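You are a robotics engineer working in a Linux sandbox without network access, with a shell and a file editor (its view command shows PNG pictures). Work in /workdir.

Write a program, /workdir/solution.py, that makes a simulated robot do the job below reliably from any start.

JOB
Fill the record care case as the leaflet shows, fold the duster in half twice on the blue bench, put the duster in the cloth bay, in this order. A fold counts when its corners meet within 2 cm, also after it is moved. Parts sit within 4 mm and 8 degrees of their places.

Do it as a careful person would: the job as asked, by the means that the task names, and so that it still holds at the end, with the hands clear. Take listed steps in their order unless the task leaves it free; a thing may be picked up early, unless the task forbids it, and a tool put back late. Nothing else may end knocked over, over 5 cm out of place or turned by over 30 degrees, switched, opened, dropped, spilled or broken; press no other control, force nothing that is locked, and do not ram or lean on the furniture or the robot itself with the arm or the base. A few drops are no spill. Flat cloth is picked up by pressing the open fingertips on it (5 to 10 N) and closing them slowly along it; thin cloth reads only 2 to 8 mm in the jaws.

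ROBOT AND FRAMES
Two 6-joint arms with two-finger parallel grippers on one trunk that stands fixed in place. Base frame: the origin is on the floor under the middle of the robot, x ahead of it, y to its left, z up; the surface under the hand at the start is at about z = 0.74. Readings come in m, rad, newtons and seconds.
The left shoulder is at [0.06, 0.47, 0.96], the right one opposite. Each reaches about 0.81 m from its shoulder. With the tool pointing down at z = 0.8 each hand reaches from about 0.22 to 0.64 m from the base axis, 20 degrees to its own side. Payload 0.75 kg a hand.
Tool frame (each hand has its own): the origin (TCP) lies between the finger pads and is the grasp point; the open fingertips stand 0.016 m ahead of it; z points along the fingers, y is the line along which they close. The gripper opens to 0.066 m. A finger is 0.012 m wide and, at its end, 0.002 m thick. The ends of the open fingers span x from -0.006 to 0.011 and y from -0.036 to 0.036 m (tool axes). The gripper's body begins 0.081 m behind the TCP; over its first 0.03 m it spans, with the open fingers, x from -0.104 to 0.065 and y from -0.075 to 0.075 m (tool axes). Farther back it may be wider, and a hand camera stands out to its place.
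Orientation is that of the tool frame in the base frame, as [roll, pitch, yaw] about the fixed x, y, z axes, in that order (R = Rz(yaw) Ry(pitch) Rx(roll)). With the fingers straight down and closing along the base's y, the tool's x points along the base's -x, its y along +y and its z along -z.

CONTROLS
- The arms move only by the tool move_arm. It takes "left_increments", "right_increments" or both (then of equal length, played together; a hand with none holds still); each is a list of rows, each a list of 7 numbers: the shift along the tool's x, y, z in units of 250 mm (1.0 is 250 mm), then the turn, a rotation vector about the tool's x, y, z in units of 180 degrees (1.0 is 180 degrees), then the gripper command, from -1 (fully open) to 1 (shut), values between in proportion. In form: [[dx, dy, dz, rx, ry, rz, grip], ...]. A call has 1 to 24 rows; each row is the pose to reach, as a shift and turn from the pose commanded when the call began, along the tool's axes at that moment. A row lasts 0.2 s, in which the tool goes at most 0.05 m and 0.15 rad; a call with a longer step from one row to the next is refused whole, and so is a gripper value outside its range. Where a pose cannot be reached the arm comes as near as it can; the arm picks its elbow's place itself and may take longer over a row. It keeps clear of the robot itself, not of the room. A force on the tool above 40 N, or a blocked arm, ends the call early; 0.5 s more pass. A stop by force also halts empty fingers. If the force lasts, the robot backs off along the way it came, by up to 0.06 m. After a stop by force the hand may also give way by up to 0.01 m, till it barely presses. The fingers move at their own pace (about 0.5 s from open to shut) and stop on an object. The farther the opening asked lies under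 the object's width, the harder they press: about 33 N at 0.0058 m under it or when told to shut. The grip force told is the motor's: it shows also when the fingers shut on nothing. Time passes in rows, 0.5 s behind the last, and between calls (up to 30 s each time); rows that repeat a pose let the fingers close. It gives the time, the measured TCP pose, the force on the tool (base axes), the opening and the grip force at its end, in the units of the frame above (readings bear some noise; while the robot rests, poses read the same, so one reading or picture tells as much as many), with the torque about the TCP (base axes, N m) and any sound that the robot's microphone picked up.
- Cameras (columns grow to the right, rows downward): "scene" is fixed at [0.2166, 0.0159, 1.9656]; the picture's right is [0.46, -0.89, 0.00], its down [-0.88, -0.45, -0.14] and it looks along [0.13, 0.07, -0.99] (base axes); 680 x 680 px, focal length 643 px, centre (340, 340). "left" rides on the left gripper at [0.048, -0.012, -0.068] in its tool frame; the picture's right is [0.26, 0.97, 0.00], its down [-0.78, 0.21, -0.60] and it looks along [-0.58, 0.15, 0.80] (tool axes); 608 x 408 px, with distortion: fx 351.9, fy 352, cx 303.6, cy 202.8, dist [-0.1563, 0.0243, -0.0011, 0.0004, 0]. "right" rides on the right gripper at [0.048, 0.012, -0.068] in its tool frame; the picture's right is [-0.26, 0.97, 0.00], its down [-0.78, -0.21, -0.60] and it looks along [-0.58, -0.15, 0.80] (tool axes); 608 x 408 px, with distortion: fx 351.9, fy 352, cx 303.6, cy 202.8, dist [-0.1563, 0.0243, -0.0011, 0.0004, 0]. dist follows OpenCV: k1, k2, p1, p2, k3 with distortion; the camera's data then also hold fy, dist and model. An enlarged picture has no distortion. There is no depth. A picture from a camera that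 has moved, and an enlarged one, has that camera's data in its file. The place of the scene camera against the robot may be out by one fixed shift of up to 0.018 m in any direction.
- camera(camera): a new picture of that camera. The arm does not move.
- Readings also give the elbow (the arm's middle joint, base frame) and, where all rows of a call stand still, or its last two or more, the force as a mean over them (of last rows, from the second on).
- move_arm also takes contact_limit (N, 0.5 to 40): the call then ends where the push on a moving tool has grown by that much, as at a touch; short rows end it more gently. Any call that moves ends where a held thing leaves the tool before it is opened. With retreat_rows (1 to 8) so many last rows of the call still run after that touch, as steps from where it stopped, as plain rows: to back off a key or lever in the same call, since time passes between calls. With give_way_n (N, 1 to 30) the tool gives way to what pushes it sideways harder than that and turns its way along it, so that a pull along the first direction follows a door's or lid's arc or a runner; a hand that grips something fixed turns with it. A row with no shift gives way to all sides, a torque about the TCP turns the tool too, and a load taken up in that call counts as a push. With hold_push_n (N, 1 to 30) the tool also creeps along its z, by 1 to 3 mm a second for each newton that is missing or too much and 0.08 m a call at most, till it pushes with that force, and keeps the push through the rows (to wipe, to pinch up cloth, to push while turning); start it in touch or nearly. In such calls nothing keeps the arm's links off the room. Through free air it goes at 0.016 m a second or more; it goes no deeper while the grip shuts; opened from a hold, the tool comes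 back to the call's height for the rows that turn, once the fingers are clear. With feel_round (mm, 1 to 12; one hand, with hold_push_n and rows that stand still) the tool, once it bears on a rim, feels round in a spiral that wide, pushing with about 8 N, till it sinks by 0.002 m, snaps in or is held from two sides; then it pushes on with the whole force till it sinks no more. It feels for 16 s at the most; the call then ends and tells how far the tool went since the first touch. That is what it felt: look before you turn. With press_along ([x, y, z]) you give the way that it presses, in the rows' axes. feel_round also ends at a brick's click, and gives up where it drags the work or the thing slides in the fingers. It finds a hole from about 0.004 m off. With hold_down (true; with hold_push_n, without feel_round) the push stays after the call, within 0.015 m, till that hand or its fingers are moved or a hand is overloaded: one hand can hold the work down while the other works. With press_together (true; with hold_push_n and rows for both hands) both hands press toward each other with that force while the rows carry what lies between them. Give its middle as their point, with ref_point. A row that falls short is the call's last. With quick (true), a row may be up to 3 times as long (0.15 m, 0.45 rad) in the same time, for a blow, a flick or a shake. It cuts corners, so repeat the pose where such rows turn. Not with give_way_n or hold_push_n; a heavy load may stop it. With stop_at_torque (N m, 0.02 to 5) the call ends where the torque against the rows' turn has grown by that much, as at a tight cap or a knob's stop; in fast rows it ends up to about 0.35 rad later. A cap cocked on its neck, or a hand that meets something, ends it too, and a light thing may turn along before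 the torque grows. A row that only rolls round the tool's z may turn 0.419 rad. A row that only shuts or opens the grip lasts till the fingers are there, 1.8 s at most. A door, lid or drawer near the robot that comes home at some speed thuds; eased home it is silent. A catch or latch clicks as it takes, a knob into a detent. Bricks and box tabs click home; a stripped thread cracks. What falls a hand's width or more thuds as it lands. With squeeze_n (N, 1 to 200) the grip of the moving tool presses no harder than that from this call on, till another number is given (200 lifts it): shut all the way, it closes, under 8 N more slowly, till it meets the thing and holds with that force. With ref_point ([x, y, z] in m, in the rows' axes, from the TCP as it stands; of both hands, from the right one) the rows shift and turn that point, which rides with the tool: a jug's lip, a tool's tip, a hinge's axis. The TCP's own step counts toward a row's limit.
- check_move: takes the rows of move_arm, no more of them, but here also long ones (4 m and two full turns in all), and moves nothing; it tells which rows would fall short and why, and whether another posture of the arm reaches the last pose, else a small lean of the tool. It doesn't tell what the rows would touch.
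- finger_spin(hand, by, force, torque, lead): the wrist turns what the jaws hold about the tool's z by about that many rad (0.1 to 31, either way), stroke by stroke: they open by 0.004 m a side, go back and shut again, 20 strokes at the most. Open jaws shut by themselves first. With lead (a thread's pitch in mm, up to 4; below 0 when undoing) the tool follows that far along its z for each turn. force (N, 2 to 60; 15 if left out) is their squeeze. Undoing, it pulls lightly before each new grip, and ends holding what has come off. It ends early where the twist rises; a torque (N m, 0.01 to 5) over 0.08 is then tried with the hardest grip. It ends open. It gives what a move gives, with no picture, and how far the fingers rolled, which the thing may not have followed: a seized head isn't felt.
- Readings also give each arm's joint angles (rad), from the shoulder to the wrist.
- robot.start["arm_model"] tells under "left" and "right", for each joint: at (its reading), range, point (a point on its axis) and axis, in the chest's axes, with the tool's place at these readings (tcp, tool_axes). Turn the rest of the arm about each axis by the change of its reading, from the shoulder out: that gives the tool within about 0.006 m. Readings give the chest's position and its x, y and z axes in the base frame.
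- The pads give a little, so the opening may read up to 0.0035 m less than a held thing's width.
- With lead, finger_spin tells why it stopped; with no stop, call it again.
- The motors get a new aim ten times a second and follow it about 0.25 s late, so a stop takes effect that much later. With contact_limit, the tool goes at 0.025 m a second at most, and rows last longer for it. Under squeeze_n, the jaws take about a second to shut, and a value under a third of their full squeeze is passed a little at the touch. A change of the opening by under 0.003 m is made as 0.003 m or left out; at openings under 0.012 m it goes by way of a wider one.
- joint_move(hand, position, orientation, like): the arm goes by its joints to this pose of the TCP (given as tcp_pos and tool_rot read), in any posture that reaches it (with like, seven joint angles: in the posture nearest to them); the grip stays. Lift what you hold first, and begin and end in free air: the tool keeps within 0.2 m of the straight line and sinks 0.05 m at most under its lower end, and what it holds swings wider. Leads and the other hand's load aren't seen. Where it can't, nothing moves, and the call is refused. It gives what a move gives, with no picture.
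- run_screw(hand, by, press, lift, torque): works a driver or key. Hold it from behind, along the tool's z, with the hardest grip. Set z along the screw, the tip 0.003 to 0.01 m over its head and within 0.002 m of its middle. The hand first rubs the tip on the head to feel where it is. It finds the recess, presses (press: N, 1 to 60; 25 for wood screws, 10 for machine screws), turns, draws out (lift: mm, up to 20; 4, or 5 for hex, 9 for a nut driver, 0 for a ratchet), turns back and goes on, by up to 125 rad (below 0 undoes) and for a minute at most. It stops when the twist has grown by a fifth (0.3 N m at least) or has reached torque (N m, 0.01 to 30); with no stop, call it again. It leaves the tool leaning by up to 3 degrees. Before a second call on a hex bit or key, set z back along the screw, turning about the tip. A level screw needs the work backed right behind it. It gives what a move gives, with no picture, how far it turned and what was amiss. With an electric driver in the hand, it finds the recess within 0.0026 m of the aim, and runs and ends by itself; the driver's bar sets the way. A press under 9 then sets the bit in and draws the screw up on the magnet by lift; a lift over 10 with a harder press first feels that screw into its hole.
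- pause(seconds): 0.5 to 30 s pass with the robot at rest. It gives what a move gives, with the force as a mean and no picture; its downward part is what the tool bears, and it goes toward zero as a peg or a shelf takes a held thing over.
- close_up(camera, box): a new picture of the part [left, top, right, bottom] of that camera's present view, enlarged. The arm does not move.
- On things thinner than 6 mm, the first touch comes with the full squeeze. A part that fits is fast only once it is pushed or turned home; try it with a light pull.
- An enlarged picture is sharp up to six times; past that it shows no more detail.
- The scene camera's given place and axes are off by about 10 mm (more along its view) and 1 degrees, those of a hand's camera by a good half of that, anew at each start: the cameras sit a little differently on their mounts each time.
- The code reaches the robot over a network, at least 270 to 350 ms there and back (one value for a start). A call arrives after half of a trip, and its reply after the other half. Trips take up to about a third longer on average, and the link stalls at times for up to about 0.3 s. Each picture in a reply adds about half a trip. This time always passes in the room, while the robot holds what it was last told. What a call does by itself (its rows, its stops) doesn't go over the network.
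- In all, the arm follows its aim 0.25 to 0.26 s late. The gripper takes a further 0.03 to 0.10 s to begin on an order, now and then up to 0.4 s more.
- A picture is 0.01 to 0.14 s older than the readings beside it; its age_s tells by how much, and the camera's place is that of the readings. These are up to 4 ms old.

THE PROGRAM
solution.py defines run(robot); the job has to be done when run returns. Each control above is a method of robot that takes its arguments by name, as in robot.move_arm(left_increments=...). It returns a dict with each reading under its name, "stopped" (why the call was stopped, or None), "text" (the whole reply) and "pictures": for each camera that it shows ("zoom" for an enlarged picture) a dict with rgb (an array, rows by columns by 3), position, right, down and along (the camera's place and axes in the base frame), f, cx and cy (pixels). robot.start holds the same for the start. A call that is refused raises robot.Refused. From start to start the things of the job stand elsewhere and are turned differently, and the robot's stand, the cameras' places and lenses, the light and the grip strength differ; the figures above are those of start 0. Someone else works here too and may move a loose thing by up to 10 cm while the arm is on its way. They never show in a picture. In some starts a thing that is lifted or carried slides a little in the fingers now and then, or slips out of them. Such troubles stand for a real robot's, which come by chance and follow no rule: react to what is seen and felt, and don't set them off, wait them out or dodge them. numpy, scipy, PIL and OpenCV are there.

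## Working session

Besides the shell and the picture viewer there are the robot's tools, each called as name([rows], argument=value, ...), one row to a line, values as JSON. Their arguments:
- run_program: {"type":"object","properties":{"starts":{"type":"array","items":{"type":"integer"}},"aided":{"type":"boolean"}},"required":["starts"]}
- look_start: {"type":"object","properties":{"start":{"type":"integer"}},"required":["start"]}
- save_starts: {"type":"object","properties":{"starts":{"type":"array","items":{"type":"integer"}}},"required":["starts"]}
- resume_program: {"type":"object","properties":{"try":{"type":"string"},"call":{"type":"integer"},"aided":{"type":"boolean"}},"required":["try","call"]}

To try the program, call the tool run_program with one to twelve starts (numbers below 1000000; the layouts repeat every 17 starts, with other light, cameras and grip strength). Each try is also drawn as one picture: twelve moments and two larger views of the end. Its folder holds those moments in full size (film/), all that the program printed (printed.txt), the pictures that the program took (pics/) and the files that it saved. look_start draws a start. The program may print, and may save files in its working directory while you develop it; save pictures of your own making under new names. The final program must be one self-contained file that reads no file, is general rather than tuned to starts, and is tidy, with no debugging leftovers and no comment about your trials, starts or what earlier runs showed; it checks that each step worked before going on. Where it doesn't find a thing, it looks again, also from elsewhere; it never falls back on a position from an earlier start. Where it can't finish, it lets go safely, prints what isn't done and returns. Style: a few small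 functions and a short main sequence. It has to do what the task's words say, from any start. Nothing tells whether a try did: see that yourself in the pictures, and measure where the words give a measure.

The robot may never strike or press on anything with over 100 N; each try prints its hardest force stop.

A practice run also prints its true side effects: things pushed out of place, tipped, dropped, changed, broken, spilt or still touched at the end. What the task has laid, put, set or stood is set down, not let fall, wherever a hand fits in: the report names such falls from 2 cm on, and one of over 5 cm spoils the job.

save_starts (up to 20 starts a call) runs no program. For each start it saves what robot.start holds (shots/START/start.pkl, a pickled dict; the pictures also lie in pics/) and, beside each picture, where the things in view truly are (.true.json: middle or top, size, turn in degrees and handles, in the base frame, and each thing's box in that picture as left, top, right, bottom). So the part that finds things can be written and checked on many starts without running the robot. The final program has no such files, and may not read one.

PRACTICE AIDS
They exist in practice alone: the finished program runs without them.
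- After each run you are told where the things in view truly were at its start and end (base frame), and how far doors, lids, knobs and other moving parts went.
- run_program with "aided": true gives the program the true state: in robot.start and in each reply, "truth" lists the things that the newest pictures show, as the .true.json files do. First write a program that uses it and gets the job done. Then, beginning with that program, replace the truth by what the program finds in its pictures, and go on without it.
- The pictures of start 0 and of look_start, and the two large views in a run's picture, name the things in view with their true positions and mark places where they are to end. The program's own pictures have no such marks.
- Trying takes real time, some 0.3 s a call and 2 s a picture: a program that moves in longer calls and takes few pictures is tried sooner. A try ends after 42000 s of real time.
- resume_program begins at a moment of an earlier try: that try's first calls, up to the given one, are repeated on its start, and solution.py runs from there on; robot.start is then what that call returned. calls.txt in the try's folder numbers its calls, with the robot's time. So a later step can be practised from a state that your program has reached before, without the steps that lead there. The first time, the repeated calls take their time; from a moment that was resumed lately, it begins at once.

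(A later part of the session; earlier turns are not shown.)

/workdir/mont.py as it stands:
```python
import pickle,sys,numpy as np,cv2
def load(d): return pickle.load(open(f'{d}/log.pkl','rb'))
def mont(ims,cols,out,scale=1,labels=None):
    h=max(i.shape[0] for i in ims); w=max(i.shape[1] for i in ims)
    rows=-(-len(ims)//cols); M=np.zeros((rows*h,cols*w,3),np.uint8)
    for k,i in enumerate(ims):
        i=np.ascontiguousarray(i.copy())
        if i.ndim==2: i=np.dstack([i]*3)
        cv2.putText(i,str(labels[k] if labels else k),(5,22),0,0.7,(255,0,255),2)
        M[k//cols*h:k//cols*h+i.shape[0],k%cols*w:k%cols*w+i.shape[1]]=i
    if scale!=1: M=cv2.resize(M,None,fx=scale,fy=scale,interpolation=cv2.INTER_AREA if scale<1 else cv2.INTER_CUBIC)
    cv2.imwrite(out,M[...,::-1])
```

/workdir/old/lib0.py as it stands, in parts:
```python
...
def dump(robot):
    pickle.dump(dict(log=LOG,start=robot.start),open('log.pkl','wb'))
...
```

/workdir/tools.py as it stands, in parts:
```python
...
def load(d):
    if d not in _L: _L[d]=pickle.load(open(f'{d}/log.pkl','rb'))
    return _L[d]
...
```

View /workdir/v/a.png

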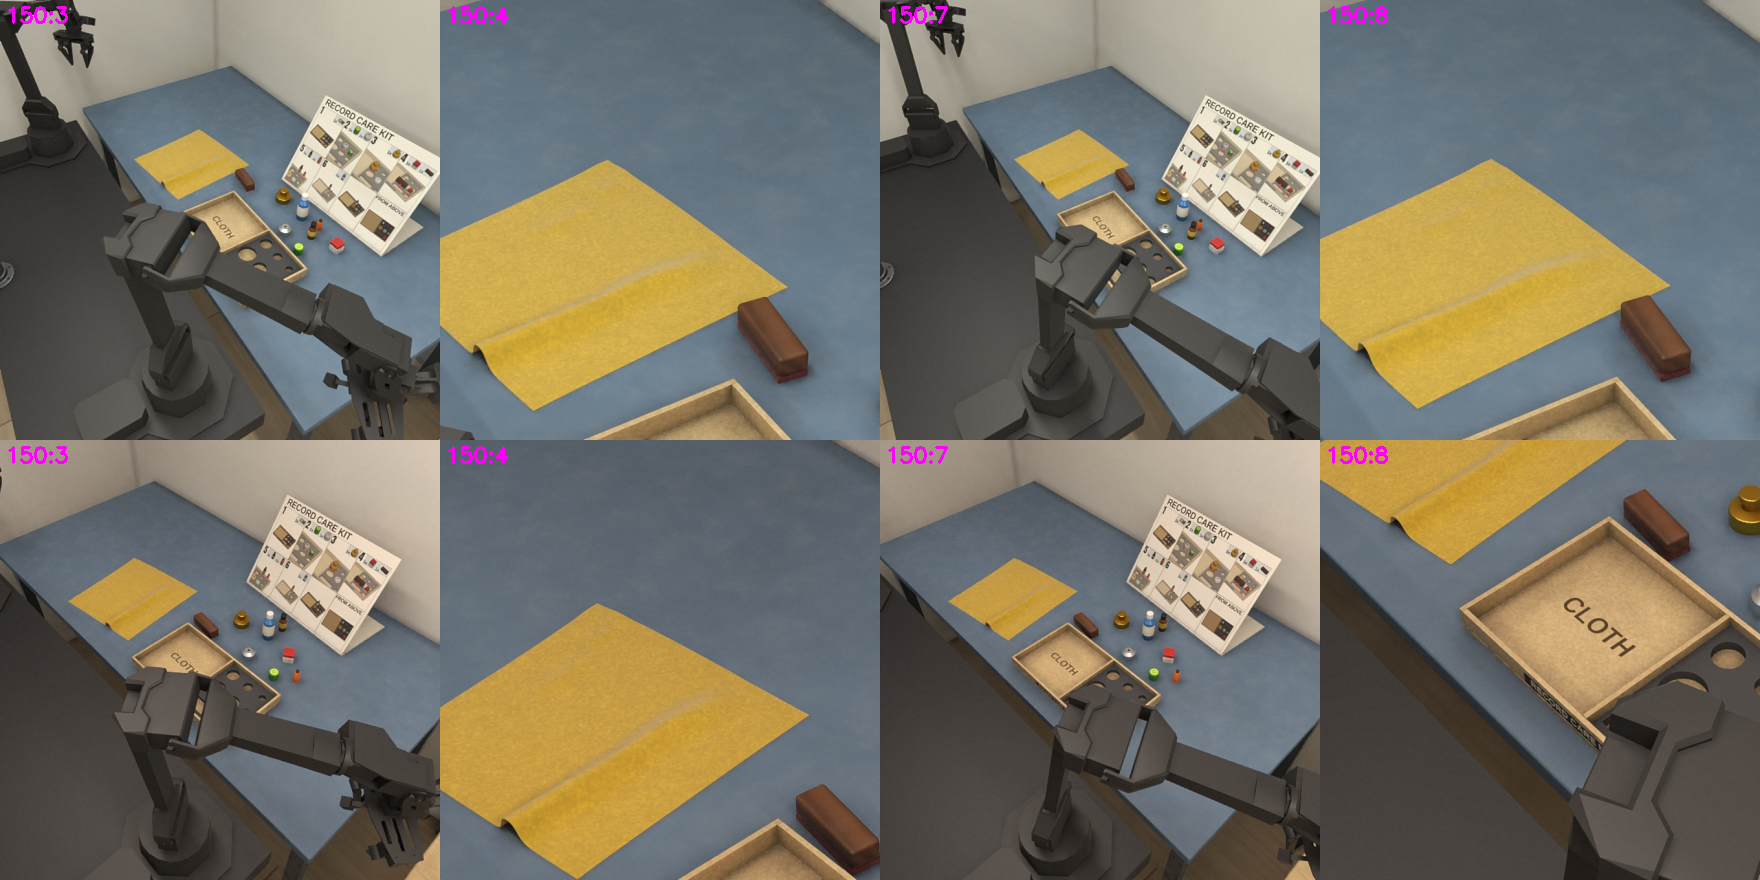

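```bash
cd /workdir; cat tools.py; python3 - <<'E'
from tools import *
P={}
for d in sorted(glob.glob('runs/*')):
    try: D=load(d)
    except Exception: continue
    if 'views' not in D or not D['views'] or 'resumed' in D.get('keep',{}): continue
    m=D['views'][0].get('meta')
    if m and m['position'][2]>1.15: P[int(d.split('start')[-1].split('_')[0])]=np.r_[m['position'],m['f']]
print(len(P))
for s,p in sorted(P.items(),key=lambda kv:kv[1][1])[:14]: print(s,p.round(2))
print()
for s,p in sorted(P.items(),key=lambda kv:-kv[1][1])[:8]: print(s,p.round(2))
pickle.dump(P,open('cache/cams.pkl','wb'))
A=np.array(list(P.values())); print(A.min(0),A.max(0))
E
```

```text
import pickle,glob,json,cv2,numpy as np,os
from mont import mont
from core import *
np.set_printoptions(precision=4,suppress=True,linewidth=200)
def rd(pat): return sorted(glob.glob(f'/workdir/runs/{pat}*'))
_L={}
def load(d):
    if d not in _L: _L[d]=pickle.load(open(f'{d}/log.pkl','rb'))
    return _L[d]
_M={}
def view(d,n):
    D=load(d); v=[v for v in D['views'] if v['n']==n][0]
    if d not in _M:
        fs=[f for f in sorted(glob.glob(f'{d}/pics/*.json')) if not f.endswith('true.json') and not os.path.basename(f).startswith('000')]
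        fs.sort(key=lambda f:int(os.path.basename(f).split('_')[0])); _M[d]=[(f,json.load(open(f))) for f in fs]
    ns=[l['n'] for l in D['log'] if l['call'] in ('camera','close_up')]; f=_M[d][ns.index(n)-len(ns)][0]
    V=View(dict(v['meta'],rgb=cv2.imread(f[:-5]+'.png')[...,::-1].copy())); V.T=v['T']; V.n=n; V.file=f; V.bench=v.get('bench',V.bench)
    V.hidden=np.unpackbits(v['hidden'])[:V.hidden.size].reshape(V.hidden.shape); return V
def dots(im,px,col=(0,255,0),r=10):
    for p in px: cv2.circle(im,tuple(np.clip(np.round(p*16),-1e5,1e5).astype(int).tolist()),r,col,-1,cv2.LINE_AA,4)
    return im
def overlay(v,edges,T,im=None,col=(0,255,0),r=10):
    im=np.ascontiguousarray(v.rgb.copy()) if im is None else im
    cs,_=cv2.findContours(v.hidden,0,1); cv2.drawContours(im,cs,-1,(255,0,0),1)
    return dots(im,edge_pixels(v,edges,T)[1],col,r)
class _R:
    def __init__(s,D): s.start=D['start']
def arms_of(d):
    D=load(d); src=load(rd(D['keep']['resumed'])[0]) if 'resumed' in D['keep'] else D
    r=_R(src); r.start={**src['start'],**D['start']}; A=[Arm(r,s) for s in ('left','right')]
    for a in A: a.errors=D['keep'].get(a.side,np.zeros(18))
    return A
def skeleton(a,q):
    """told-frame points with radii"""
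    T=a.shoulder@forward(q); up=a.shoulder@pose(turn=(0,0,q[0]))@pose(turn=(0,q[1]+CRANK,0))@pose((0,0,UPPER)); wr=apply(T,(0,0,-HAND))
    link=np.vstack([np.linspace(up[:3,3],wr,12),np.linspace(wr,apply(T,(0,0,-0.11)),5)])
    box=np.vstack([grid(np.linspace(-0.105,-0.04,4),np.linspace(-0.04,0.04,4),(-0.085,-0.13)),grid(np.linspace(-0.03,0.034,3),np.linspace(-0.075,0.075,7),(-0.065,-0.1)),grid([0.067],(-0.025,0.025),(-0.066,-0.1))])
    return np.vstack([link,apply(T,box)]),np.r_[np.full(len(link),0.035),np.zeros(len(box))]
def apart(L,qL,R,qR):
    (a,ra),(b,rb)=skeleton(L,qL),skeleton(R,qR); return (np.linalg.norm(a[:,None]-b,axis=-1)-ra[:,None]-rb).min()

def scene_at(d,n):
    """the scene as surveyed from the last zoom up to call n"""
    D=load(d); S=Scene.__new__(Scene); S.case=D['keep']['case']; S.places={}; S.failed=[]; S.whole=view(d,D['views'][0]['n'])
    if 'places' in D['keep']:
        k=max(k for k in D['keep']['places'] if k<=n); S.case,pl=D['keep']['places'][k]; S.places={p:pl[p.name] for p in PARTS if p.name in pl}; V=view(d,k)
    else:
        V=view(d,[v['n'] for v in D['views'] if v['n']<=n and v['meta']['f']>700][-1]); S.leaflet=None; S.find_leaflet(V); S.find_parts(V,PARTS)
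    S.find_leaflet(V); S.find_bare(V); return S,V
118
82 [  0.32  -0.98   1.67 887.9 ]
63 [  0.17  -0.88   1.66 762.3 ]
83 [ -0.21  -0.86   2.02 934.1 ]
147 [  0.29  -0.85   1.89 861.6 ]
23 [  0.26  -0.83   1.74 789.9 ]
148 [ -0.03  -0.81   1.64 640.8 ]
157 [ -0.09  -0.75   1.7  699.7 ]
17 [  0.16  -0.59   2.25 901.6 ]
62 [  0.1   -0.59   2.2  812.4 ]
114 [  0.22  -0.5    1.91 694.2 ]
131 [  0.16  -0.5    1.9  664.9 ]
104 [  0.28  -0.44   1.92 706.1 ]
81 [  0.24  -0.43   1.93 721.6 ]
69 [  0.18  -0.43   1.96 934.1 ]

88 [  0.25   0.8    1.53 654.1 ]
1704 [  0.1    0.75   1.52 780.  ]
21 [  0.24   0.37   1.81 644.8 ]
68 [  0.07   0.37   2.11 906.1 ]
67 [  0.02   0.35   2.13 903.3 ]
112 [  0.17   0.35   1.83 756.8 ]
30 [  0.2    0.34   1.78 667.4 ]
144 [  0.04   0.33   2.14 934.1 ]
[ -0.3111  -0.9836   1.399  480.2   ] [  0.3273   0.7971   2.2463 934.1   ]
```

```bash
cd /workdir && cat src/50_pack.py src/40_plan.py; grep -E "SURVEY|SEATED|INSPECT|case \[" runs/150_start156/notes.txt | cut -c1-200
```

```text
# ---------------------------------------------------------------- packing the case

SLIDE = 0.02  # room under a carried part, as it may slide down in the fingers
TURNS = (0, 0.4, -0.4, 0.8, -0.8, 1.3)  # of the hand, to look from other sides


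def travel(scene, arm, goal, part=None, held=None):
    """Go to a pose, up, across and down, no higher than it takes to pass over everything."""
    points = hand_points(round(arm.grip if part is None else part.width, 3))
    if part is not None:
        points = np.vstack([points, apply(held, part.mesh[::2, ::3]).reshape(-1, 3)])
    start, pace, arm.trim = arm.T, 1 / (1 + 0.5 * arm.load), np.zeros(6)
    room = 0.012 if part is None else SLIDE
    for level in BENCH + np.arange(0.015, 0.25, 0.012):
        ends = [raised(T, max(level - apply(T, points)[:, 2].min(), 0)) for T in (start, goal)]
        path = sweep(*map(arm.joints, ends), pace)
        between = [arm.place(q) for q in np.linspace(arm.joints(ends[0]), path[-1], int(3 * len(path) * pace) + 2)]
        if all(scene.clearance(cloud, [part]) > room and cloud[:, 2].min() > BENCH + room for cloud in (apply(T, points) for T in between)):
            break
    arm.follow(arm.line(start, ends[0], 0.015 * pace) + path + arm.line(ends[1], goal, 0.015 * pace))


def persist(step, *arguments):
    """Do a step that can be taken up again from wherever an arm was stopped."""
    for _ in range(3):
        with suppress(Retry):
            return step(*arguments)
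    raise Unfinished("an arm is held up")


def park(scene, arm):
    persist(travel, scene, arm, arm.parking())
    arm.jump(arm.parking())


def look_at(scene, arm, point, distance, turn):
    """A view of a point between the open fingertips, from as nearly above as the hand gets; None if it cannot."""
    mount, arm.grip = MOUNTS[arm.side][:3, 3], OPEN
    for tilt in np.arange(-0.25, 0.9, 0.05):
        turned = tool((0, 0, 0), bearing(point - arm.foot[:3, 3]) + turn, tilt)
        T = pose(point - apply(turned, mount + distance * unit(PAD - mount))) @ turned
        if arm.reaches(T) and arm.joints(T)[2] > 0.7:
            persist(travel, scene, arm, T)
            return arm.look()
    return None


def inspect(scene, arms, part):
    """Look from close by how a part has come to rest, as the fixed camera cannot tell its height nor always its side."""
    guess = scene.places[part]
    middle = apply(guess, part.middle)
    arm, ray = min(arms, key=lambda arm: np.linalg.norm(arm.foot[:3, 3] - middle)), scene.whole.T[:3, 3] - middle
    if view := look_at(scene, arm, middle, 0.2, 0):
        rolls = QUARTER_TURN * np.array([(0, 0, 0), (1, 0, 0), (2, 0, 0), (3, 0, 0), (0, 1, 0), (0, 3, 0)])
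        guesses = [pose(z * ray / ray[2]) @ guess @ about(part.middle, roll) for z in np.arange(-0.01, 0.035, 0.008) for roll in rolls]
        fits = [fit_part(view, part, T, 0.006, 0.2, rise=0.005) for T in guesses]
        T, match = max(fits, key=lambda fit: fit[1])
        lowest = min(apply(T, part.mesh).reshape(-1, 3), key=lambda point: point[2])
        gap = lowest[2] - support(scene.case, lowest)
        if match > LIKELY:
            scene.places[part] = raised(T, -gap) if abs(gap) < 0.004 else T
        park(scene, arm)


def survey(scene, arms, lost=None):
    """Look where everything stands; what the fixed camera does not show is looked for with the hands' cameras."""
    middle = apply(scene.case, (0.15, 0, 0))
    view = scene.zoom(middle, 0.38)
    scene.find_case(view)
    scene.find_leaflet(view)
    scene.find_bare(view)
    missing = scene.find_parts(view, PARTS)
    for turn, arm in product(TURNS, arms):
        if missing and (view := look_at(scene, arm, middle, 0.42, turn)):
            missing = scene.find_parts(view, missing)
            park(scene, arm)
    if missing:
        raise Unfinished("the %s was not found" % missing[0].name)
    for part in PARTS:
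        if scene.astray(part) or part is lost:
            inspect(scene, arms, part)


def see_part(scene, arm, part, guess):
    """The part on its surface as the hand camera sees it now."""
    T, match = fit_part(scene.unblocked(arm.look(), part, guess), part, guess, 0.004, rise=0.001)
    if match < LIKELY or np.linalg.norm(T[:3, 3] - guess[:3, 3]) > 0.008:
        raise Retry("the %s is not where it was" % part.name)
    return T


def see_held(view, arm, part, held):
    """The part in the tool frame, also where it has clearly slid or pivoted in the fingers."""
    view, points = without(view, {}), apply(held, part.mesh).reshape(-1, 3)
    hide(view, apply(arm.T, points[np.abs(points[:, 1]) < part.width / 2 + 0.002]), 0)
    tilt = 0.06 if part.long else 0.015
    fits = [(0, *fit_part(view, part, arm.T @ held, 0.002, tilt, rise=0.001))]
    fits += [(0.15, *fit_part(view, part, raised(arm.T @ held, z), 0.0015, tilt, rise=0.003)) for z in np.arange(-0.02, 0.018, 0.004)]
    fits += [(0.3, *fit_part(view, part, arm.T @ about(PAD, (0, turn, 0)) @ held, 0.002, 0.06, rise=0.002)) for turn in (-0.4, -0.2, 0.2, 0.4)]
    _, T, match = max(fits, key=lambda fit: fit[2] - fit[0])
    if match < 0.5 or abs(arm.opening - part.width) > 0.005:
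        raise Retry("the %s has slipped in the fingers" % part.name)
    return inv(arm.T) @ T


def see_case(scene, view, guess, places):
    """The case as the hand camera sees it now, if enough of it shows beside these parts."""
    view = without(view, places)
    if len(edge_pixels(view, case_edges, guess)[0]) < 60:
        return guess
    case, share, _ = fit_case(view, guess, (0.003, 0.003, 0.002, 0.006, 0.006, 0.01), (12, 8, 5, 3, 2, 2))
    if share < 0.5:
        raise Retry("the case is not where it was")
    return case


def see_seated(view, part, home):
    """A part that was let go in its pocket: there, unless it clearly stands higher or askew."""
    settled = fit_part(view, part.sunk(), home, 0.002, 0.02, rise=0.0005)
    perches = [fit_part(view, part.sunk(), raised(home, z), 0.002, 0.1, rise=0.002) for z in (0.004, 0.008, DEPTH)]
    T, match = max(perches, key=lambda fit: fit[1])
    return T if match > settled[1] + 0.15 and (T[2, 3] > home[2, 3] + 0.0035 or T[2, 2] < UPRIGHT) else home


def take(scene, part, grasp):
    """Shut the jaws on a part, looking at it again on the way."""
    arm, place = grasp.arm, scene.places[part]
    relative, arm.grip = inv(place) @ grasp.T, grasp.opening
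    rise = apply(place, part.mesh)[..., 2].max() + 0.012 - apply(grasp.T, hand_points(OPEN))[:, 2].min()
    backs = [pose(rise * (np.array([0, 0, 1]) - share * np.r_[grasp.T[:2, 2], 0])) for share in (1, 0.5, 0)]
    back = max(backs, key=lambda back: min(hand_room(scene, blend(np.eye(4), back, k) @ grasp.T, grasp.opening, part) for k in (0.3, 0.6, 1)).clip(max=0.007))
    travel(scene, arm, back @ grasp.T)
    seen = see_part(scene, arm, part, place)
    T = raised(seen, place[2, 3] - seen[2, 3]) @ relative
    arm.settle(back @ T, blend(np.eye(4), back, 0.7) @ T, 0.002)
    arm.settle(blend(np.eye(4), back, 0.7) @ T, T, 0.0018)
    arm.stay([part.width + 0.004, 0, 0, 0])
    if abs(arm.opening - part.width) > 0.005:
        raise Retry("the jaws missed the %s" % part.name)
    arm.load = part.load
    return inv(arm.T) @ T @ grasp.held


def let_go(scene, arm, part):
    arm.load = 0.0
    arm.follow([arm.q])
    arm.stay([part.width + 2 * EASE] * 3)
    arm.move(raised(arm.T, 0.035), step=0.008)


def set_down(scene, arm, part, held, goal):
    """Stand the held part on the bench or in the bay."""
    travel(scene, arm, raised(goal, SLIDE) @ inv(held), part, held)
    T = goal @ inv(see_held(arm.look(), arm, part, held))
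    arm.lower(raised(T, 0.012), raised(T, -0.001))
    scene.places[part] = goal
    let_go(scene, arm, part)


def drag(scene, arm, part, held, goal):
    """Slide the held part over the bench."""
    arm.load = part.load / 2
    try:
        arm.move(pose(np.r_[(goal - arm.T @ held)[:2, 3], 0]) @ arm.T, step=0.004)
    finally:
        scene.places[part] = arm.T @ held
    let_go(scene, arm, part)


def nearest_turn(part, goal, T):
    """The goal, turned about its axis as much like T as the part's shape allows."""
    turn, step = heading(inv(goal) @ T), 2 * np.pi / part.symmetry
    return goal @ flat(0, 0, 0, turn if part.round else step * np.round(turn / step))


def shifted(T, ahead, aside, up):
    """The tool pose T shifted on the level, across and along its closing line, and up."""
    left = unit(T[:3, 1] * (1, 1, 0))
    return pose(ahead * np.cross(left, (0, 0, 1)) + aside * left + (0, 0, up)) @ T


def sink(arm, T, bottom):
    """Lower a part into its pocket, from where T has it on the floor; tells whether it went in.

    One that catches with its edge tips in; it is then pushed on toward its lower end.
    """
    if arm.lower(raised(T, DEPTH + 0.01), raised(T, DEPTH - 0.0055))[2] > 0.003:
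        return False
    return any(arm.lower(shifted(T, ahead, 0, DEPTH - 0.0055 + abs(ahead)), shifted(T, ahead / 2, 0, bottom))[2] < 0.0035
               for ahead in (0, 0.0025, -0.0025))


def insert(scene, arm, part, held, goal):
    """Bring the held part over its pocket by what the hand camera sees, and feel round till it goes in."""
    case, local = scene.case, inv(scene.case) @ goal
    others = {other: inv(case) @ T for other, T in scene.places.items() if other is not part}
    travel(scene, arm, raised(goal, DEPTH + SLIDE) @ inv(held), part, held)
    for ahead, aside in np.array([(3, 0), (11, 0), (-6, 0), (3, 9), (3, -9), (3, 0), (19, 0), (-14, 0)]) / 10000:
        view = arm.look()
        held = see_held(view, arm, part, held)
        case = see_case(scene, view, case, {**{other: case @ T for other, T in others.items()}, part: arm.T @ held})
        T = shifted(nearest_turn(part, case @ local, arm.T @ held) @ inv(held), ahead, aside, 0)
        bottom = max(FOAM + 0.0005 - apply(inv(case) @ T, hand_points(round(part.width, 3)))[:, 2].min(), -0.001)
        if bottom > DEPTH / 2 or hand_room(scene, T, part.width, part) < -0.002:
            raise Retry("the %s cannot go in as it is held" % part.name)
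        arm.settle(raised(T, DEPTH + 0.015), raised(T, DEPTH + 0.004), 0.0006)
        if sink(arm, T, bottom):
            scene.places[part] = goal
            let_go(scene, arm, part)
            view = arm.look()
            case = see_case(scene, view, case, {other: case @ T for other, T in {**others, part: local}.items()})
            scene.places[part] = scene.case @ inv(case) @ see_seated(view, part, case @ local)
            return
        arm.move(raised(T, DEPTH + 0.012), step=0.004)
    raise Retry("the %s does not go in" % part.name)


def withdraw(scene, arms, move, held):
    """After a step has failed: set down a part that is still held, by feel as it may have slid, and let go."""
    arm, part = move.grasp.arm, move.part
    if held is not None and arm.grip == 0 and arm.opening > 0.005:
        T = scene.places[part] @ inv(held)
        if np.linalg.norm((arm.T - T)[:2, 3]) > 0.008:
            goal = best_move(scene, part, [move.grasp], resting_places(scene, arms, part), np.inf, set_down).goal
            T = T if goal is None else goal @ inv(held)
            travel(scene, arm, raised(T, 2 * SLIDE), part, inv(T) @ raised(T @ held, -SLIDE))
        for height in np.arange(0, arm.T[2, 3] - T[2, 3], 0.008)[::-1]:
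            if arm.lower(arm.T, raised(T, height))[2] > 0.005:
                break
        scene.places[part] = T @ held
    let_go(scene, arm, part)


def pack(scene, arms):
    """Put the parts in their pockets, in the order of the leaflet."""
    lost = None
    for _ in range(40):
        survey(scene, arms, lost)
        waiting = [part for part in PARTS if not scene.seated(part)]
        if not waiting:
            return
        move, held, lost = plan_move(scene, arms, waiting[0]), None, None
        try:
            held = take(scene, move.part, move.grasp)
            move.put(scene, move.grasp.arm, move.part, held, move.goal)
        except Retry:
            scene.failed.append(move.grasp.T)
            persist(withdraw, scene, arms, move, held)
            lost = None if held is None else move.part
        park(scene, move.grasp.arm)
    raise Unfinished("the %s is not in its pocket" % waiting[0].name)


# ---------------------------------------------------------------- planning a move

EASE = 0.003  # how far each finger opens to let go
PAD = np.array([0.0025, 0, 0.016])  # between the fingertips
BODY = np.vstack([  # the undersides of the rail, the motor and the camera, in the tool frame
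    grid(np.linspace(-0.03, 0.034, 7), np.linspace(-0.075, 0.075, 15), [-0.065]),
    grid(np.linspace(-0.105, -0.04, 7), np.linspace(-0.075, 0.075, 15), [-0.081]),
    grid([-0.105, 0.065], np.linspace(-0.075, 0.075, 15), [-0.081, -0.11]),
    grid([0.045, 0.056, 0.067], np.linspace(-0.025, 0.025, 5), [-0.066])])


@cache
def hand_points(opening):
    """Points all over the gripper, in the tool frame."""
    points = [BODY]
    for share in np.linspace(0, 1, 11) ** 1.3:
        half = np.array([0.0085 + 0.0215 * share, 0.0015 + 0.0125 * share])
        ring = np.vstack([outline(half, 0, 0.007)[0], grid((-1, 1), (-1, 1)) * half]) + (PAD[0], opening / 2 + half[1])
        points += [lift(ring * (1, side), PAD[2] - 0.061 * share) for side in (-1, 1)]
    return np.vstack(points)


def hand_room(scene, T, opening, part):
    """How far the gripper at T stays from everything but this part."""
    points = apply(T, hand_points(round(opening, 3)))
    return min(scene.clearance(points, [part]), points[:len(BODY), 2].min() - BENCH - FLOOR)


def crowding(room):
    return np.inf if room < 0.0015 else 60 * max(0.009 - room, 0) + 2 * max(0.03 - room, 0)


def strain(arm, T):
    """How awkward it is for the arm to work at T and above it."""
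    if not (arm.reaches(T) and arm.reaches(raised(T, 0.05))):
        return np.inf
    q = arm.joints(T)
    return 0.1 * q[3] ** 2 + 0.02 * q[5] ** 2 + max(0.95 - q[2], 0) + max(0.7 - q[2], 0) + max(0.6 - q[4], 0)


def effort(arm, T, part):
    """How hard it is for the shoulder to lift the part at T."""
    torque = moments(arm.joints(T) + arm.errors[:6], part.load)[1]
    return np.inf if torque > 11.2 else max(torque - 10.2, 0)


Grasp = namedtuple("Grasp", "cost arm T opening held")  # held: the part in the tool frame once the jaws are shut
Move = namedtuple("Move", "cost part grasp goal put")  # put: the step that takes it to its goal


def lying(place):
    return place[2, 2] < 0.7


def grasp_pose(part, place, yaw, tilt, along, low):
    """Tool pose with the fingertips no nearer than low to the part's foot, and clear of what it lies on."""
    touch = part.width / 2 - 0.007 if lying(place) else min(0.008, (part.band[1] - low) / 2)
    height = low + touch * np.cos(tilt) + 0.0085 * abs(np.sin(tilt))
    return place @ tool((along, 0, height), yaw, tilt) @ pose((0, 0, touch) - PAD)


def grasps(scene, arms, part, direct, lifting=True):
    """The ways to take a part where it is, the best first. As they shut, the jaws turn it by the skew.

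    The tilt counts from the part's own axis, so that one which lies is taken from its top end if that can be done.
    """
    place, found = scene.places[part], []
    alongs = (0, -0.014, 0.014, -0.027, 0.027) if part.long else (0,)
    skews = (0,) if part.round else (0, -0.15, 0.15) if direct else (0, -0.15, 0.15, -0.3, 0.3, -0.45, 0.45)
    gaps = (0.009, 0.0055, EASE) if scene.astray(part) else (0.009, 0.0055)
    tilts = np.arange(0, 0.5 if direct else 2.4 if lying(place) else 0.92, 0.06)
    low = part.band[0] if direct or part.band[0] > 0.015 or scene.astray(part) else part.band[0] - 0.005
    for arm, turn, along, skew, sign in product(arms, range(part.symmetry), alongs, skews, (1, -1)[:1 + lying(place)]):
        yaw, known = 2 * np.pi * turn / part.symmetry, len(found)
        for tilt in sign * tilts:
            T = grasp_pose(part, place, yaw + skew, tilt, along, low)
            if T[2, 2] > -0.55 or abs(T[2, 1]) > 0.25 or len(found) >= known + 6:
                continue
            cost = strain(arm, T) + abs(tilt) + 1.2 * abs(skew) + 10 * abs(along) + (effort(arm, T, part) if lifting else 0)
            cost += 0.3 * sum(np.linalg.norm(twist(inv(T) @ other) / np.repeat([0.015, 0.4], 3)) < 1 for other in scene.failed)
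            for gap in gaps if cost < np.inf else ():
                opening = min(part.width / np.cos(skew) + 0.035 * abs(np.tan(skew)) + 2 * gap, OPEN)
                room = hand_room(scene, T, opening, part)
                if room > min(gap / 2, 0.003):
                    held = inv(grasp_pose(part, place, yaw, tilt, along, low)) @ place
                    found.append(Grasp(cost + crowding(room) + 40 * (0.009 - gap) + 2 * abs(T[2, 1]), arm, T, opening, held))
    return sorted(found, key=lambda grasp: grasp.cost)


def best_move(scene, part, options, goals, limit, put):
    """The best grasp and pose to set the part down at, below a limit of cost; goals are pairs of cost and pose."""
    best = Move(limit, part, None, None, put)
    for grasp, (cost, goal) in product(options[:40], goals):
        cost += grasp.cost
        if cost < best.cost and np.linalg.norm(goal[:2, 3] - grasp.arm.foot[:2, 3]) < 0.76:
            T = goal @ inv(grasp.held)
            cost += strain(grasp.arm, T) + effort(grasp.arm, T, part)
            cost += crowding(hand_room(scene, T, part.width + 2 * EASE, part)) if cost < best.cost else 0
            best = Move(cost, part, grasp, goal, put) if cost < best.cost else best
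    return best


def best_drag(scene, arms, part):
    """The best way to slide a part that is too heavy to lift where it stands toward the arm."""
    place, best = scene.places[part], Move(-0.008, part, None, None, drag)
    body = apply(place, part.mesh[:, ::3].reshape(-1, 3))
    for grasp, angle in product(grasps(scene, arms, part, False, False)[:24], np.arange(-1.2, 1.21, 0.15)):
        inward = np.r_[grasp.arm.foot[:2, 3] - place[:2, 3], 0]
        awkward = 0.005 * grasp.cost + 0.02 * max(1 - grasp.arm.joints(grasp.T)[2], 0)
        for length in np.arange(0.01, 0.2, 0.01):
            shift = pose(apply(flat(0, 0, 0, angle), length * unit(inward)))
            room = min(hand_room(scene, shift @ grasp.T, part.width + 2 * EASE, part), scene.clearance(apply(shift, body), [part]) - 0.004)
            if room < 0.006 or not grasp.arm.reaches(shift @ grasp.T):
                break
            awkward = max(awkward, 0.012 - room)
            cost = awkward + 0.05 * length + max(np.linalg.norm(inward - shift[:3, 3]), 0.56) - np.linalg.norm(inward)
            best = Move(cost, part, grasp, shift @ place, drag) if cost < best.cost else best
    return best


def turned(place, count):
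    return [place @ flat(0, 0, 0, 2 * np.pi * k / count) for k in range(count)]


def resting_places(scene, arms, part):
    """Free places in the bay and on the bench, cheapest where the arm next to the pockets can take the part well.

    One that lies can also be laid down again, with its top toward that arm.
    """
    shoulder = min((arm.foot[:3, 3] for arm in arms), key=lambda s: np.linalg.norm(s - scene.pocket(part)[:3, 3]))
    bay = apply(scene.case, lift(grid(*[np.linspace(-0.054, 0.054, 5)] * 2) + BAY[0], FLOOR))
    place, goals = scene.places[part], []
    in_bay = within(BAY, apply(inv(scene.case), place[:3, 3])) > 0 and not scene.astray(part)
    for spot in scene.bare if in_bay else np.vstack([bay, scene.bare]):
        room = scene.clearance(spot[None] + (0, 0, 0.005), [part]) - part.size
        far, way = (np.linalg.norm((spot - point)[:2]) for point in (shoulder, place[:3, 3]))
        if room > 0.012 and way > 0.04 and 0.33 < far < 0.65:
            cost = 8 * max(0.05 - room, 0) + 6 * max(far - 0.54, 0) + way + 0.3 * (spot[2] > BENCH)
            goals += [(cost, T) for T in turned(pose(spot), 18)]
            if lying(place) and room > 0.09:
                stance = pose(spot, (0, 0, bearing(spot - shoulder) - np.pi / 2))
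                goals += [(cost + 3 + abs(yaw), stance @ flat(0, 0, 0, yaw) @ next(part.stances(False))) for yaw in (0, -0.5, 0.5)]
    return sorted(goals, key=lambda goal: goal[0])


def in_the_way(scene, arms, part):
    """The loose part that stands most in the way: of the best grasp on this one, or else in the bay."""
    alone = copy(scene)
    alone.places = {other: T for other, T in scene.places.items() if other is part or scene.seated(other)}
    options, others = grasps(alone, arms, part, False, False), set(scene.places) - set(alone.places)
    if not (options and others):
        raise Unfinished("the %s is out of reach" % part.name)
    needed = apply(scene.case, [(*BAY[0], RIM)]) if grasps(scene, arms, part, False) else apply(options[0].T, hand_points(OPEN))
    return min(others, key=lambda other: other.distance(apply(inv(scene.places[other]), needed)).min())


def plan_move(scene, arms, part):
    """The next move: the part to its pocket, else to a better place, else one that is in its way to another place."""
    pockets = [(0, T) for T in turned(scene.pocket(part), part.symmetry)]
    direct = best_move(scene, part, grasps(scene, arms, part, True), pockets, np.inf, insert)
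    for _ in range(3):
        if direct.cost < 1.0:
            return direct
        moves = [best_drag(scene, arms, part)] if part.load > 2 and support(scene.case, scene.places[part][:3, 3]) == BENCH else []
        moves += [best_move(scene, part, grasps(scene, arms, part, False), resting_places(scene, arms, part), direct.cost - 0.5, set_down), direct]
        for move in moves:
            if move.grasp:
                return move
        part = in_the_way(scene, arms, part)
    raise Unfinished("there is no room for the hand at the %s" % part.name)
[44 106] case [ 0.4108 -0.1639  0.74  ] 0.000600763534258752
[45 106] SURVEY [] case [ 410.8 -163.9] 0.0
[52 129]  case [-0.3  0.4  0.4] tilt 0.1 share 0.95
[59 143]  case [ 0.3 -0.1  0.1] tilt 0.1 share 0.94
[59 143] SEATED bl True m 1.71 [-0.7 -0.2 -0.1] perch 1.69 [-0.6 -0.6  0.1] 1.0
[63 152] SURVEY [('bl', [0.0, 0.0])] case [ 410.8 -163.9] 0.0
[72 175]  case [-0.3  0.4  0.6] tilt 0.0 share 0.87
[81 195]  case [-0.2 -0.  -0.1] tilt 0.1 share 0.92
[81 195] SEATED sa True m 1.71 [0.3 0.7 0.7] perch 1.71 [0.2 0.3 1.1] 0.2
[85 204] SURVEY [('bl', [0.0, 0.0]), ('sa', [-0.0, 0.0])] case [ 410.8 -163.9] 0.0
[101 250] SURVEY [('bl', [0.0, 0.0]), ('sa', [-0.0, 0.0])] case [ 410.8 -163.9] 0.0
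[111 273] SURVEY [('bl', [0.0, 0.0]), ('sa', [-0.0, 0.0])] case [ 410.8 -163.9] 0.0
[125 311] SURVEY [('bl', [0.0, 0.0]), ('sa', [0.0, 0.0])] case [ 410.8 -163.9] 0.0
[134 336]  case [-0.   0.4  0.6] tilt 0.2 share 0.83
[143 357]  case [-0.1  0.1  0.2] tilt 0.2 share 0.92
[143 357] SEATED rw True m 1.45 [-0.4  0.  -0.7] perch 1.16 [-1.9 -1.5  0.5] 6.5
[147 366] SURVEY [('bl', [0.0, 0.0]), ('sa', [0.0, 0.0]), ('rw', [0.0, 0.0])] case [ 410.8 -163.9] 0.0
[155 390]  case [0. 0. 0.] tilt 0.0 share 0.95
[160 401]  case [0. 0. 0.] tilt 0.0 share 0.95
[168 419]  case [0. 0. 0.] tilt 0.0 share 0.95
[168 419] SEATED ssp True m 1.23 [ 0.2 -0.   1.2] perch 0.99 [ 0.3 -1.1  4.9] 4.1
[172 428] SURVEY [('bl', [0.0, 0.0]), ('sa', [0.0, 0.0]), ('rw', [0.0, 0.0]), ('ssp', [0.0, -0.0])] case [ 410.8 -163.9] 0.0
[190 480] SURVEY [('bl', [0.0, 0.0]), ('sa', [0.0, 0.0]), ('rw', [0.0, 0.0]), ('ssp', [0.0, -0.0]), ('rb', [151.2, -68.1])] case [ 410.8 -163.9] 0.0
[199 505]  case [0. 0. 0.] tilt 0.0 share 0.95
[206 520]  case [0. 0. 0.] tilt 0.0 share 0.95
[206 520] SEATED rb False m 1.22 [0.8 0.5 0.5] perch 1.46 [-0.6 -0.8  6.1] 1.4
[216 547] INSPECT rb [ 341.6 -231.7  775. ] (10.0, -179.0) m 1.63 was [ 342.5 -233.2  766.9] (1.0, -90.0) true [ 345.9 -233.8  761. ]
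[216 547] SURVEY [('bl', [0.0, 0.0]), ('sa', [0.0, 0.0]), ('rw', [0.0, 0.0]), ('ssp', [0.0, -0.0]), ('rb', [2.1, 0.7])] case [ 410.9 -163.8] 0.0
[235 600] INSPECT rb [ 355.4 -229.1  775. ] (10.0, 162.0) m 1.57 was [ 356.3 -225.4  775. ] (10.0, -180.0) true [ 359.4 -232.2  761. ]
[235 600] SURVEY [('bl', [0.0, 0.0]), ('sa', [0.0, 0.0]), ('rw', [0.0, 0.0]), ('ssp', [0.0, -0.0]), ('rb', [2.4, 0.7])] case [ 424.4 -162.2] 0.0
[251 645] INSPECT rb [ 355.  -229.1  776.7] (12.0, 153.0) m 1.59 was [ 356.5 -225.8  775. ] (10.0, 162.0) true [ 359.3 -232.1  761. ]
[251 645] SURVEY [('bl', [0.0, 0.0]), ('sa', [0.0, 0.0]), ('rw', [0.0, 0.0]), ('ssp', [0.0, -0.0]), ('rb', [1.6, 0.5])] case [ 424.3 -162.1] 0.0
[270 698] INSPECT rb [ 371.8 -228.   771.5] (58.0, 2.0) m 1.30 was [ 370.5 -224.2  776.7] (12.0, 153.0) true [ 374.9 -230.7  761. ]
[270 698] SURVEY [('bl', [0.0, 0.0]), ('sa', [0.0, 0.0]), ('rw', [0.0, 0.0]), ('ssp', [0.0, -0.0]), ('rb', [2.2, 13.6])] case [ 438.3 -160.1] 0.5
```

```bash
cd /workdir && cat ov.py | head -30; cat src/25_parts.py; python3 ov.py 150_start156:206,213
```

```text
# ov.py RUN n,n,n [cols] : views with the fits made in them
from tools import *
import sys
P={p.name:p for p in PARTS}; ims=[]; lab=[]
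for arg in sys.argv[1:]:
    pat,ns=arg.split(':'); d=rd(pat)[0]; D=load(d)
    for n in eval(ns+','):
        n=min(v['n'] for v in D['views'] if v['n']>=n); V=view(d,n); im=overlay(V,lambda e:(np.zeros((1,3)),np.ones((1,3))),np.eye(4))
        for m,name,T in D['keep'].get('fits',[]):
            if m==n: im=overlay(V,case_edges if name=='case' else P[name].edges,T,im,(0,255,0) if name!='case' else (255,0,255),r=14)
        ims.append(im[::-1,::-1] if im.shape[0]==408 else cv2.resize(im,(408,408),interpolation=cv2.INTER_AREA)); lab.append(n)
mont(ims,3 if len(ims)>4 else 2,'v/a.png',labels=lab,scale=0.8 if len(ims)>4 else 1)


# ---------------------------------------------------------------- the parts

PAINTS = {  # against the bench, in logarithms: red over green, blue over green, brightness
    "green": (-0.44, -0.75, -0.5), "lime": (0.06, -1.09, 0.3), "steel": (0.01, 0.0, -0.35), "bevel": (0.15, -0.15, 0.2),
    "satin": (0.15, -0.15, 0.46), "black": (0.16, -0.15, -0.75), "gold": (0.41, -1.2, -0.3), "bronze": (0.24, -0.8, -0.7),
    "white": (0.16, -0.19, 0.25), "red": (1.08, -0.2, -0.26), "velvet": (0.5, -0.13, -0.67), "wood": (0.47, -0.37, -0.42),
    "amber": (0.55, -0.45, -0.69), "yellow": (0.31, -0.89, -0.3), "orange": (0.76, -0.74, -0.43), "blue": (-0.31, 0.22, -0.17),
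    "paper": (0.2, -0.27, 0.6),
}


class Part:
    """A rectangle of half size core, grown by a radius that changes with height.

    The profile runs from the foot to the top as (radius, height, paint up to there), in mm like core.
    The fingers hold it between the two heights of band; load is its weight in newtons.
    """

    def __init__(self, name, core, band, profile, load=0.3):
        self.name, self.core, self.band, self.load = name, np.array(core) / 1000, np.array(band) / 1000, load
        steps = np.array([(0, 0)] + [p[:2] for p in profile]) / 1000
        self.radii, self.heights = steps[:, 0], steps[:, 1] + 1e-7 * np.arange(len(steps))
        self.height, self.round = self.heights[-1], not self.core.any()
        self.long = core[0] > core[1]
        self.middle = np.array([0, 0, self.height / 2])
        self.symmetry = 24 if self.round else 4 if core[0] == core[1] else 2
        self.width = 2 * (self.core[1] + self.radius(self.band[1] - 0.003))
        self.size = np.hypot(*self.core) + self.radii.max()
        rings, paints = [steps[0]], []
        for start, end, (_, _, paint) in zip(steps, steps[1:], profile):
            count = int(np.linalg.norm(end - start) / 0.003) + 1
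            rings += list(np.linspace(start, end, count + 1)[1:])
            paints += [paint] * count
        turns = (np.arange(48 if self.round else 16) + 0.5) * np.pi / (24 if self.round else 8)
        slants = np.c_[np.cos(turns), np.sin(turns)]
        sides, across = outline(self.core, 0, 0.003)
        points, normals = np.vstack([sides, np.sign(slants) * self.core]), np.vstack([across, slants])
        order = np.argsort(np.arctan2(*(points + 0.001 * normals).T[::-1]))
        points, normals = points[order], normals[order]
        self.mesh = np.array([lift(points + r * (normals if r >= 0 else points / self.core[1]), z) for r, z in rings])
        self.paints = np.array(paints)

    def sunk(self):
        """What shows of it in its pocket."""
        shown, first = copy(self), np.argmax(self.mesh[:, 0, 2] >= DEPTH)
        shown.mesh, shown.paints = self.mesh[first:], self.paints[first:]
        return shown

    def radius(self, z):
        return np.interp(z, self.heights, self.radii)

    def distance(self, points):
        """About how far points lie outside of it."""
        z = points[..., 2]
        radius = self.radius(np.clip(z, 0.001, self.height - 0.001))
        return np.maximum(outside(self.core, radius, points), np.maximum(-z, z - self.height))

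    def unhidden(self, points, eye):
        rays = points[:, None] + unit(eye - points)[:, None] * np.geomspace(0.0012, 0.08, 14)[:, None]
        inside = (outside(self.core, self.radius(rays[..., 2]), rays) < -0.0003) & (rays[..., 2] < self.height - 0.0003)
        return ~(inside & (rays[..., 2] > 0)).any(1)

    def faces(self, eye):
        """For each face of the mesh, the area that it shows to the eye; below zero where it faces away."""
        beside = np.roll(self.mesh, -1, 1)
        normals = np.cross(beside[1:] - self.mesh[:-1], self.mesh[1:] - beside[:-1]) / 2
        return (unit(eye - self.mesh[:-1]) * normals).sum(-1)

    def edges(self, eye):
        """Its outline and the borders between its paints, as far as the eye sees them."""
        mesh, front = self.mesh, self.faces(eye) > -1e-10
        level = (front[1:] != front[:-1]) | (front[1:] & (self.paints[1:] != self.paints[:-1])[:, None])
        upright = front != np.roll(front, 1, 1)
        start = np.vstack([mesh[1:-1][level], mesh[:-1][upright]])
        end = np.vstack([np.roll(mesh, -1, 1)[1:-1][level], mesh[1:][upright]])
        seen = self.unhidden((start + end) / 2, eye) & (np.linalg.norm(end - start, axis=1) > 0.0005)
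        return (start + end)[seen] / 2, unit(end - start)[seen]

    def spots(self, eye, count):
        """Points spread evenly over what the eye sees of it, and their paints."""
        middles = ((self.mesh[:-1] + np.roll(self.mesh, -1, 1)[1:]) / 2).reshape(-1, 3)
        area = np.cumsum(np.maximum(self.faces(eye).ravel(), 0) * self.unhidden(middles, eye))
        chosen = np.searchsorted(area, (np.arange(count) + 0.5) / count * area[-1])
        return middles[chosen], self.paints[chosen // self.mesh.shape[1]]

    def halo(self, eye):
        """Points that the eye sees just beside it."""
        turns, points = np.linspace(0, 2 * np.pi, 16, endpoint=False), self.mesh.reshape(-1, 3)
        aside = np.c_[np.cos(turns), np.sin(turns)] @ np.linalg.svd([eye - self.middle])[2][1:]
        return points[(points @ aside.T).argmax(0)] + 0.004 * aside

    def stances(self, upright):
        """The ways it can stand, or else lie or lean, on a level surface, with its middle over the origin."""
        tips = [(0, 0, 0)] if upright else [(tip, 0, 0) for tip in (np.pi / 2, 0.55, 1.1, 2, np.pi)] + [(0, 0.4, 0)] * self.long
        for tip in tips:
            T = pose(turn=tip) @ pose(-self.middle)
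            T = raised(T, -apply(T, self.mesh)[..., 2].min())
            span = 2 * np.pi if abs(T[2, 2]) < 0.99 else 2 * np.pi / self.symmetry
            yield from (flat(0, 0, 0, yaw) @ T for yaw in np.arange(0, span, np.pi / 12))


PARTS = [  # in the order of the leaflet
    Part("bubble level", (0, 0), (13, 25), [
        (14, 0, "green"), (14, 25, "green"), (13, 26, "green"), (11, 26.1, "green"), (0, 26.2, "lime")]),
    Part("single adapter", (0, 0), (10.5, 20), [
        (19, 0, "steel"), (19, 20.3, "steel"), (11, 27.6, "bevel"), (3.6, 27.6, "satin"), (0, 27.6, "black")]),
    Part("record weight", (0, 0), (29, 44), [
        (24.9, 0, "bronze"), (24.9, 20.4, "bronze"), (23.6, 21.6, "gold"), (11, 24.2, "gold"), (11, 35.3, "gold"),
        (13.2, 35.3, "gold"), (14, 36.1, "gold"), (14, 42.8, "gold"), (12.8, 44, "gold"), (0, 44, "gold")], load=4.6),
    Part("spare stylus pod", (13.5, 13.5), (13, 30), [
        (0.7, 0, "white"), (1.5, 0.8, "white"), (1.5, 19.8, "white"), (1.2, 20.6, "red"), (1.2, 30.9, "red"),
        (0.3, 31.8, "red"), (-13, 31.8, "red")]),
    Part("record brush", (42, 12), (13, 26), [
        (3.4, 0, "velvet"), (4.2, 0.8, "velvet"), (4.2, 5.5, "velvet"), (3, 7.5, "velvet"), (4, 10.3, "wood"),
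        (4, 25.6, "wood"), (2.9, 28.5, "wood"), (0, 29.6, "wood"), (-11.5, 29.6, "wood")]),
    Part("stylus fluid bottle", (0, 0), (18, 36), [
        (12, 0, "amber"), (12, 15.4, "amber"), (12, 34, "yellow"), (12, 36.1, "amber"), (7.9, 44.8, "amber"),
        (7.9, 61.1, "black"), (7.1, 61.9, "black"), (0, 61.9, "black")]),
    Part("stylus brush", (0, 0), (13, 30), [
        (9, 0, "orange"), (9, 29.6, "orange"), (6, 35.6, "orange"), (5, 35.6, "orange"), (5, 41.7, "black"),
        (4.3, 42.4, "black"), (0, 42.4, "black")]),
    Part("wash bottle", (0, 0), (42, 65), [
        (17, 0, "blue"), (17, 18.7, "blue"), (17, 55.7, "white"), (17, 65.3, "blue"), (9.5, 74.5, "blue"),
        (8.5, 79.4, "blue"), (9.6, 79.4, "white"), (9.6, 94.8, "white"), (8.6, 95.8, "white"), (0, 95.8, "white")]),
]


def resemblance(view, part, T, shifts=np.zeros((1, 3))):
    """How well the view shows the part's paints, and others beside them, for each shift of T."""
    eye = apply(inv(T), view.T[:3, 3])
    spots, paints = part.spots(eye, 80)
    pixels = view.project(apply(T, np.vstack([spots, part.halo(eye)])) + shifts[:, None])
    tints, seen = view.tints(pixels), view.shows(pixels)
    own = likeness(tints[:, :80], np.array([PAINTS[paint] for paint in paints])) * seen[:, :80]
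    beside = np.max([likeness(tints[:, 80:], PAINTS[paint]) for paint in set(part.paints) - {"steel", "black"}], axis=0)
    return own.sum(1) / np.maximum(seen[:, :80].sum(1), 40) - 0.5 * beside.mean(1)


def likeness(tints, paint):
    spread = (0.1, 0.18, 0.45) + np.abs(paint) * (0.14, 0.14, 0)
    return 1 / (1 + (((tints - paint) / spread) ** 2).sum(-1) ** 2)


def support(case, point):
    """Height of what a part would stand on at this point."""
    local = apply(inv(case), point)
    if outside(CASE, 0, local) > 0:
        return BENCH
    return BENCH + (FLOOR if max(within(shape, local) for shape in (BAY, *POCKETS.values())) > 0 else FOAM)


def search_part(view, part, case, free, upright):
    """Poses at which the view resembles the part, on the free bench or in the case, the best first."""
    cell, found = 0.004, []
    xs, ys = case[0, 3] + np.arange(-0.25, 0.5, cell), case[1, 3] + np.arange(-0.5, 0.6, cell)
    points = lift(grid(xs, ys), BENCH + part.height / 2)
    pixels = view.project(points).reshape(len(xs), len(ys), 2)
    tints = view.tints(pixels)
    paint = np.max([likeness(tints, PAINTS[paint]) for paint in set(part.paints) - {"steel", "black", "white"}], axis=0)
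    paint, blur = paint * view.shows(pixels), part.width / cell / 3
    peaks = (cv2.GaussianBlur(paint, (0, 0), blur) - cv2.GaussianBlur(paint, (0, 0), 3 * blur)).ravel() * free(points)
    shifts = lift(grid(*[np.arange(-1, 1.01, 0.125) * (0.012 + part.height / 4)] * 2), 0)
    for _ in range(8 if upright else 4):
        point = points[peaks.argmax()]
        peaks[np.linalg.norm(points - point, axis=1) < 0.03] = -1
        for stance in part.stances(upright):
            T = flat(point[0], point[1], support(case, point)) @ stance
            scores = resemblance(view, part, T, shifts) * free(point + shifts)
            found.append((scores.max(), pose(shifts[scores.argmax()]) @ T))
    return [T for score, T in sorted(found, key=lambda pair: -pair[0])[:6] if score > 0.25]


def fit_part(view, part, T, shift, tilt=1e-5, rise=1e-5):
    """Refine a part's pose, known to within shift, tilt and rise; also gives how sure that match is."""
    span = shift * view.focal[0] / np.linalg.norm(apply(T, part.middle) - view.T[:3, 3])
    spread = np.array([shift, shift, rise, tilt, tilt, 0.2])
    level = pose(apply(T, part.middle))
    posed = inv(level) @ T

    def edges(eye):
        points, tangents = part.edges(apply(inv(posed), eye))
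        return apply(posed, points), tangents @ posed[:3, :3].T

    if part.round and abs(T[2, 2]) > 0.7:
        spread[5] = 1e-5
    level, share, _ = align(view, edges, level, spread, np.geomspace(np.clip(1.5 * span, 4, 40), 2, 7))
    return level @ posed, share + resemblance(view, part, level @ posed)[0]
```

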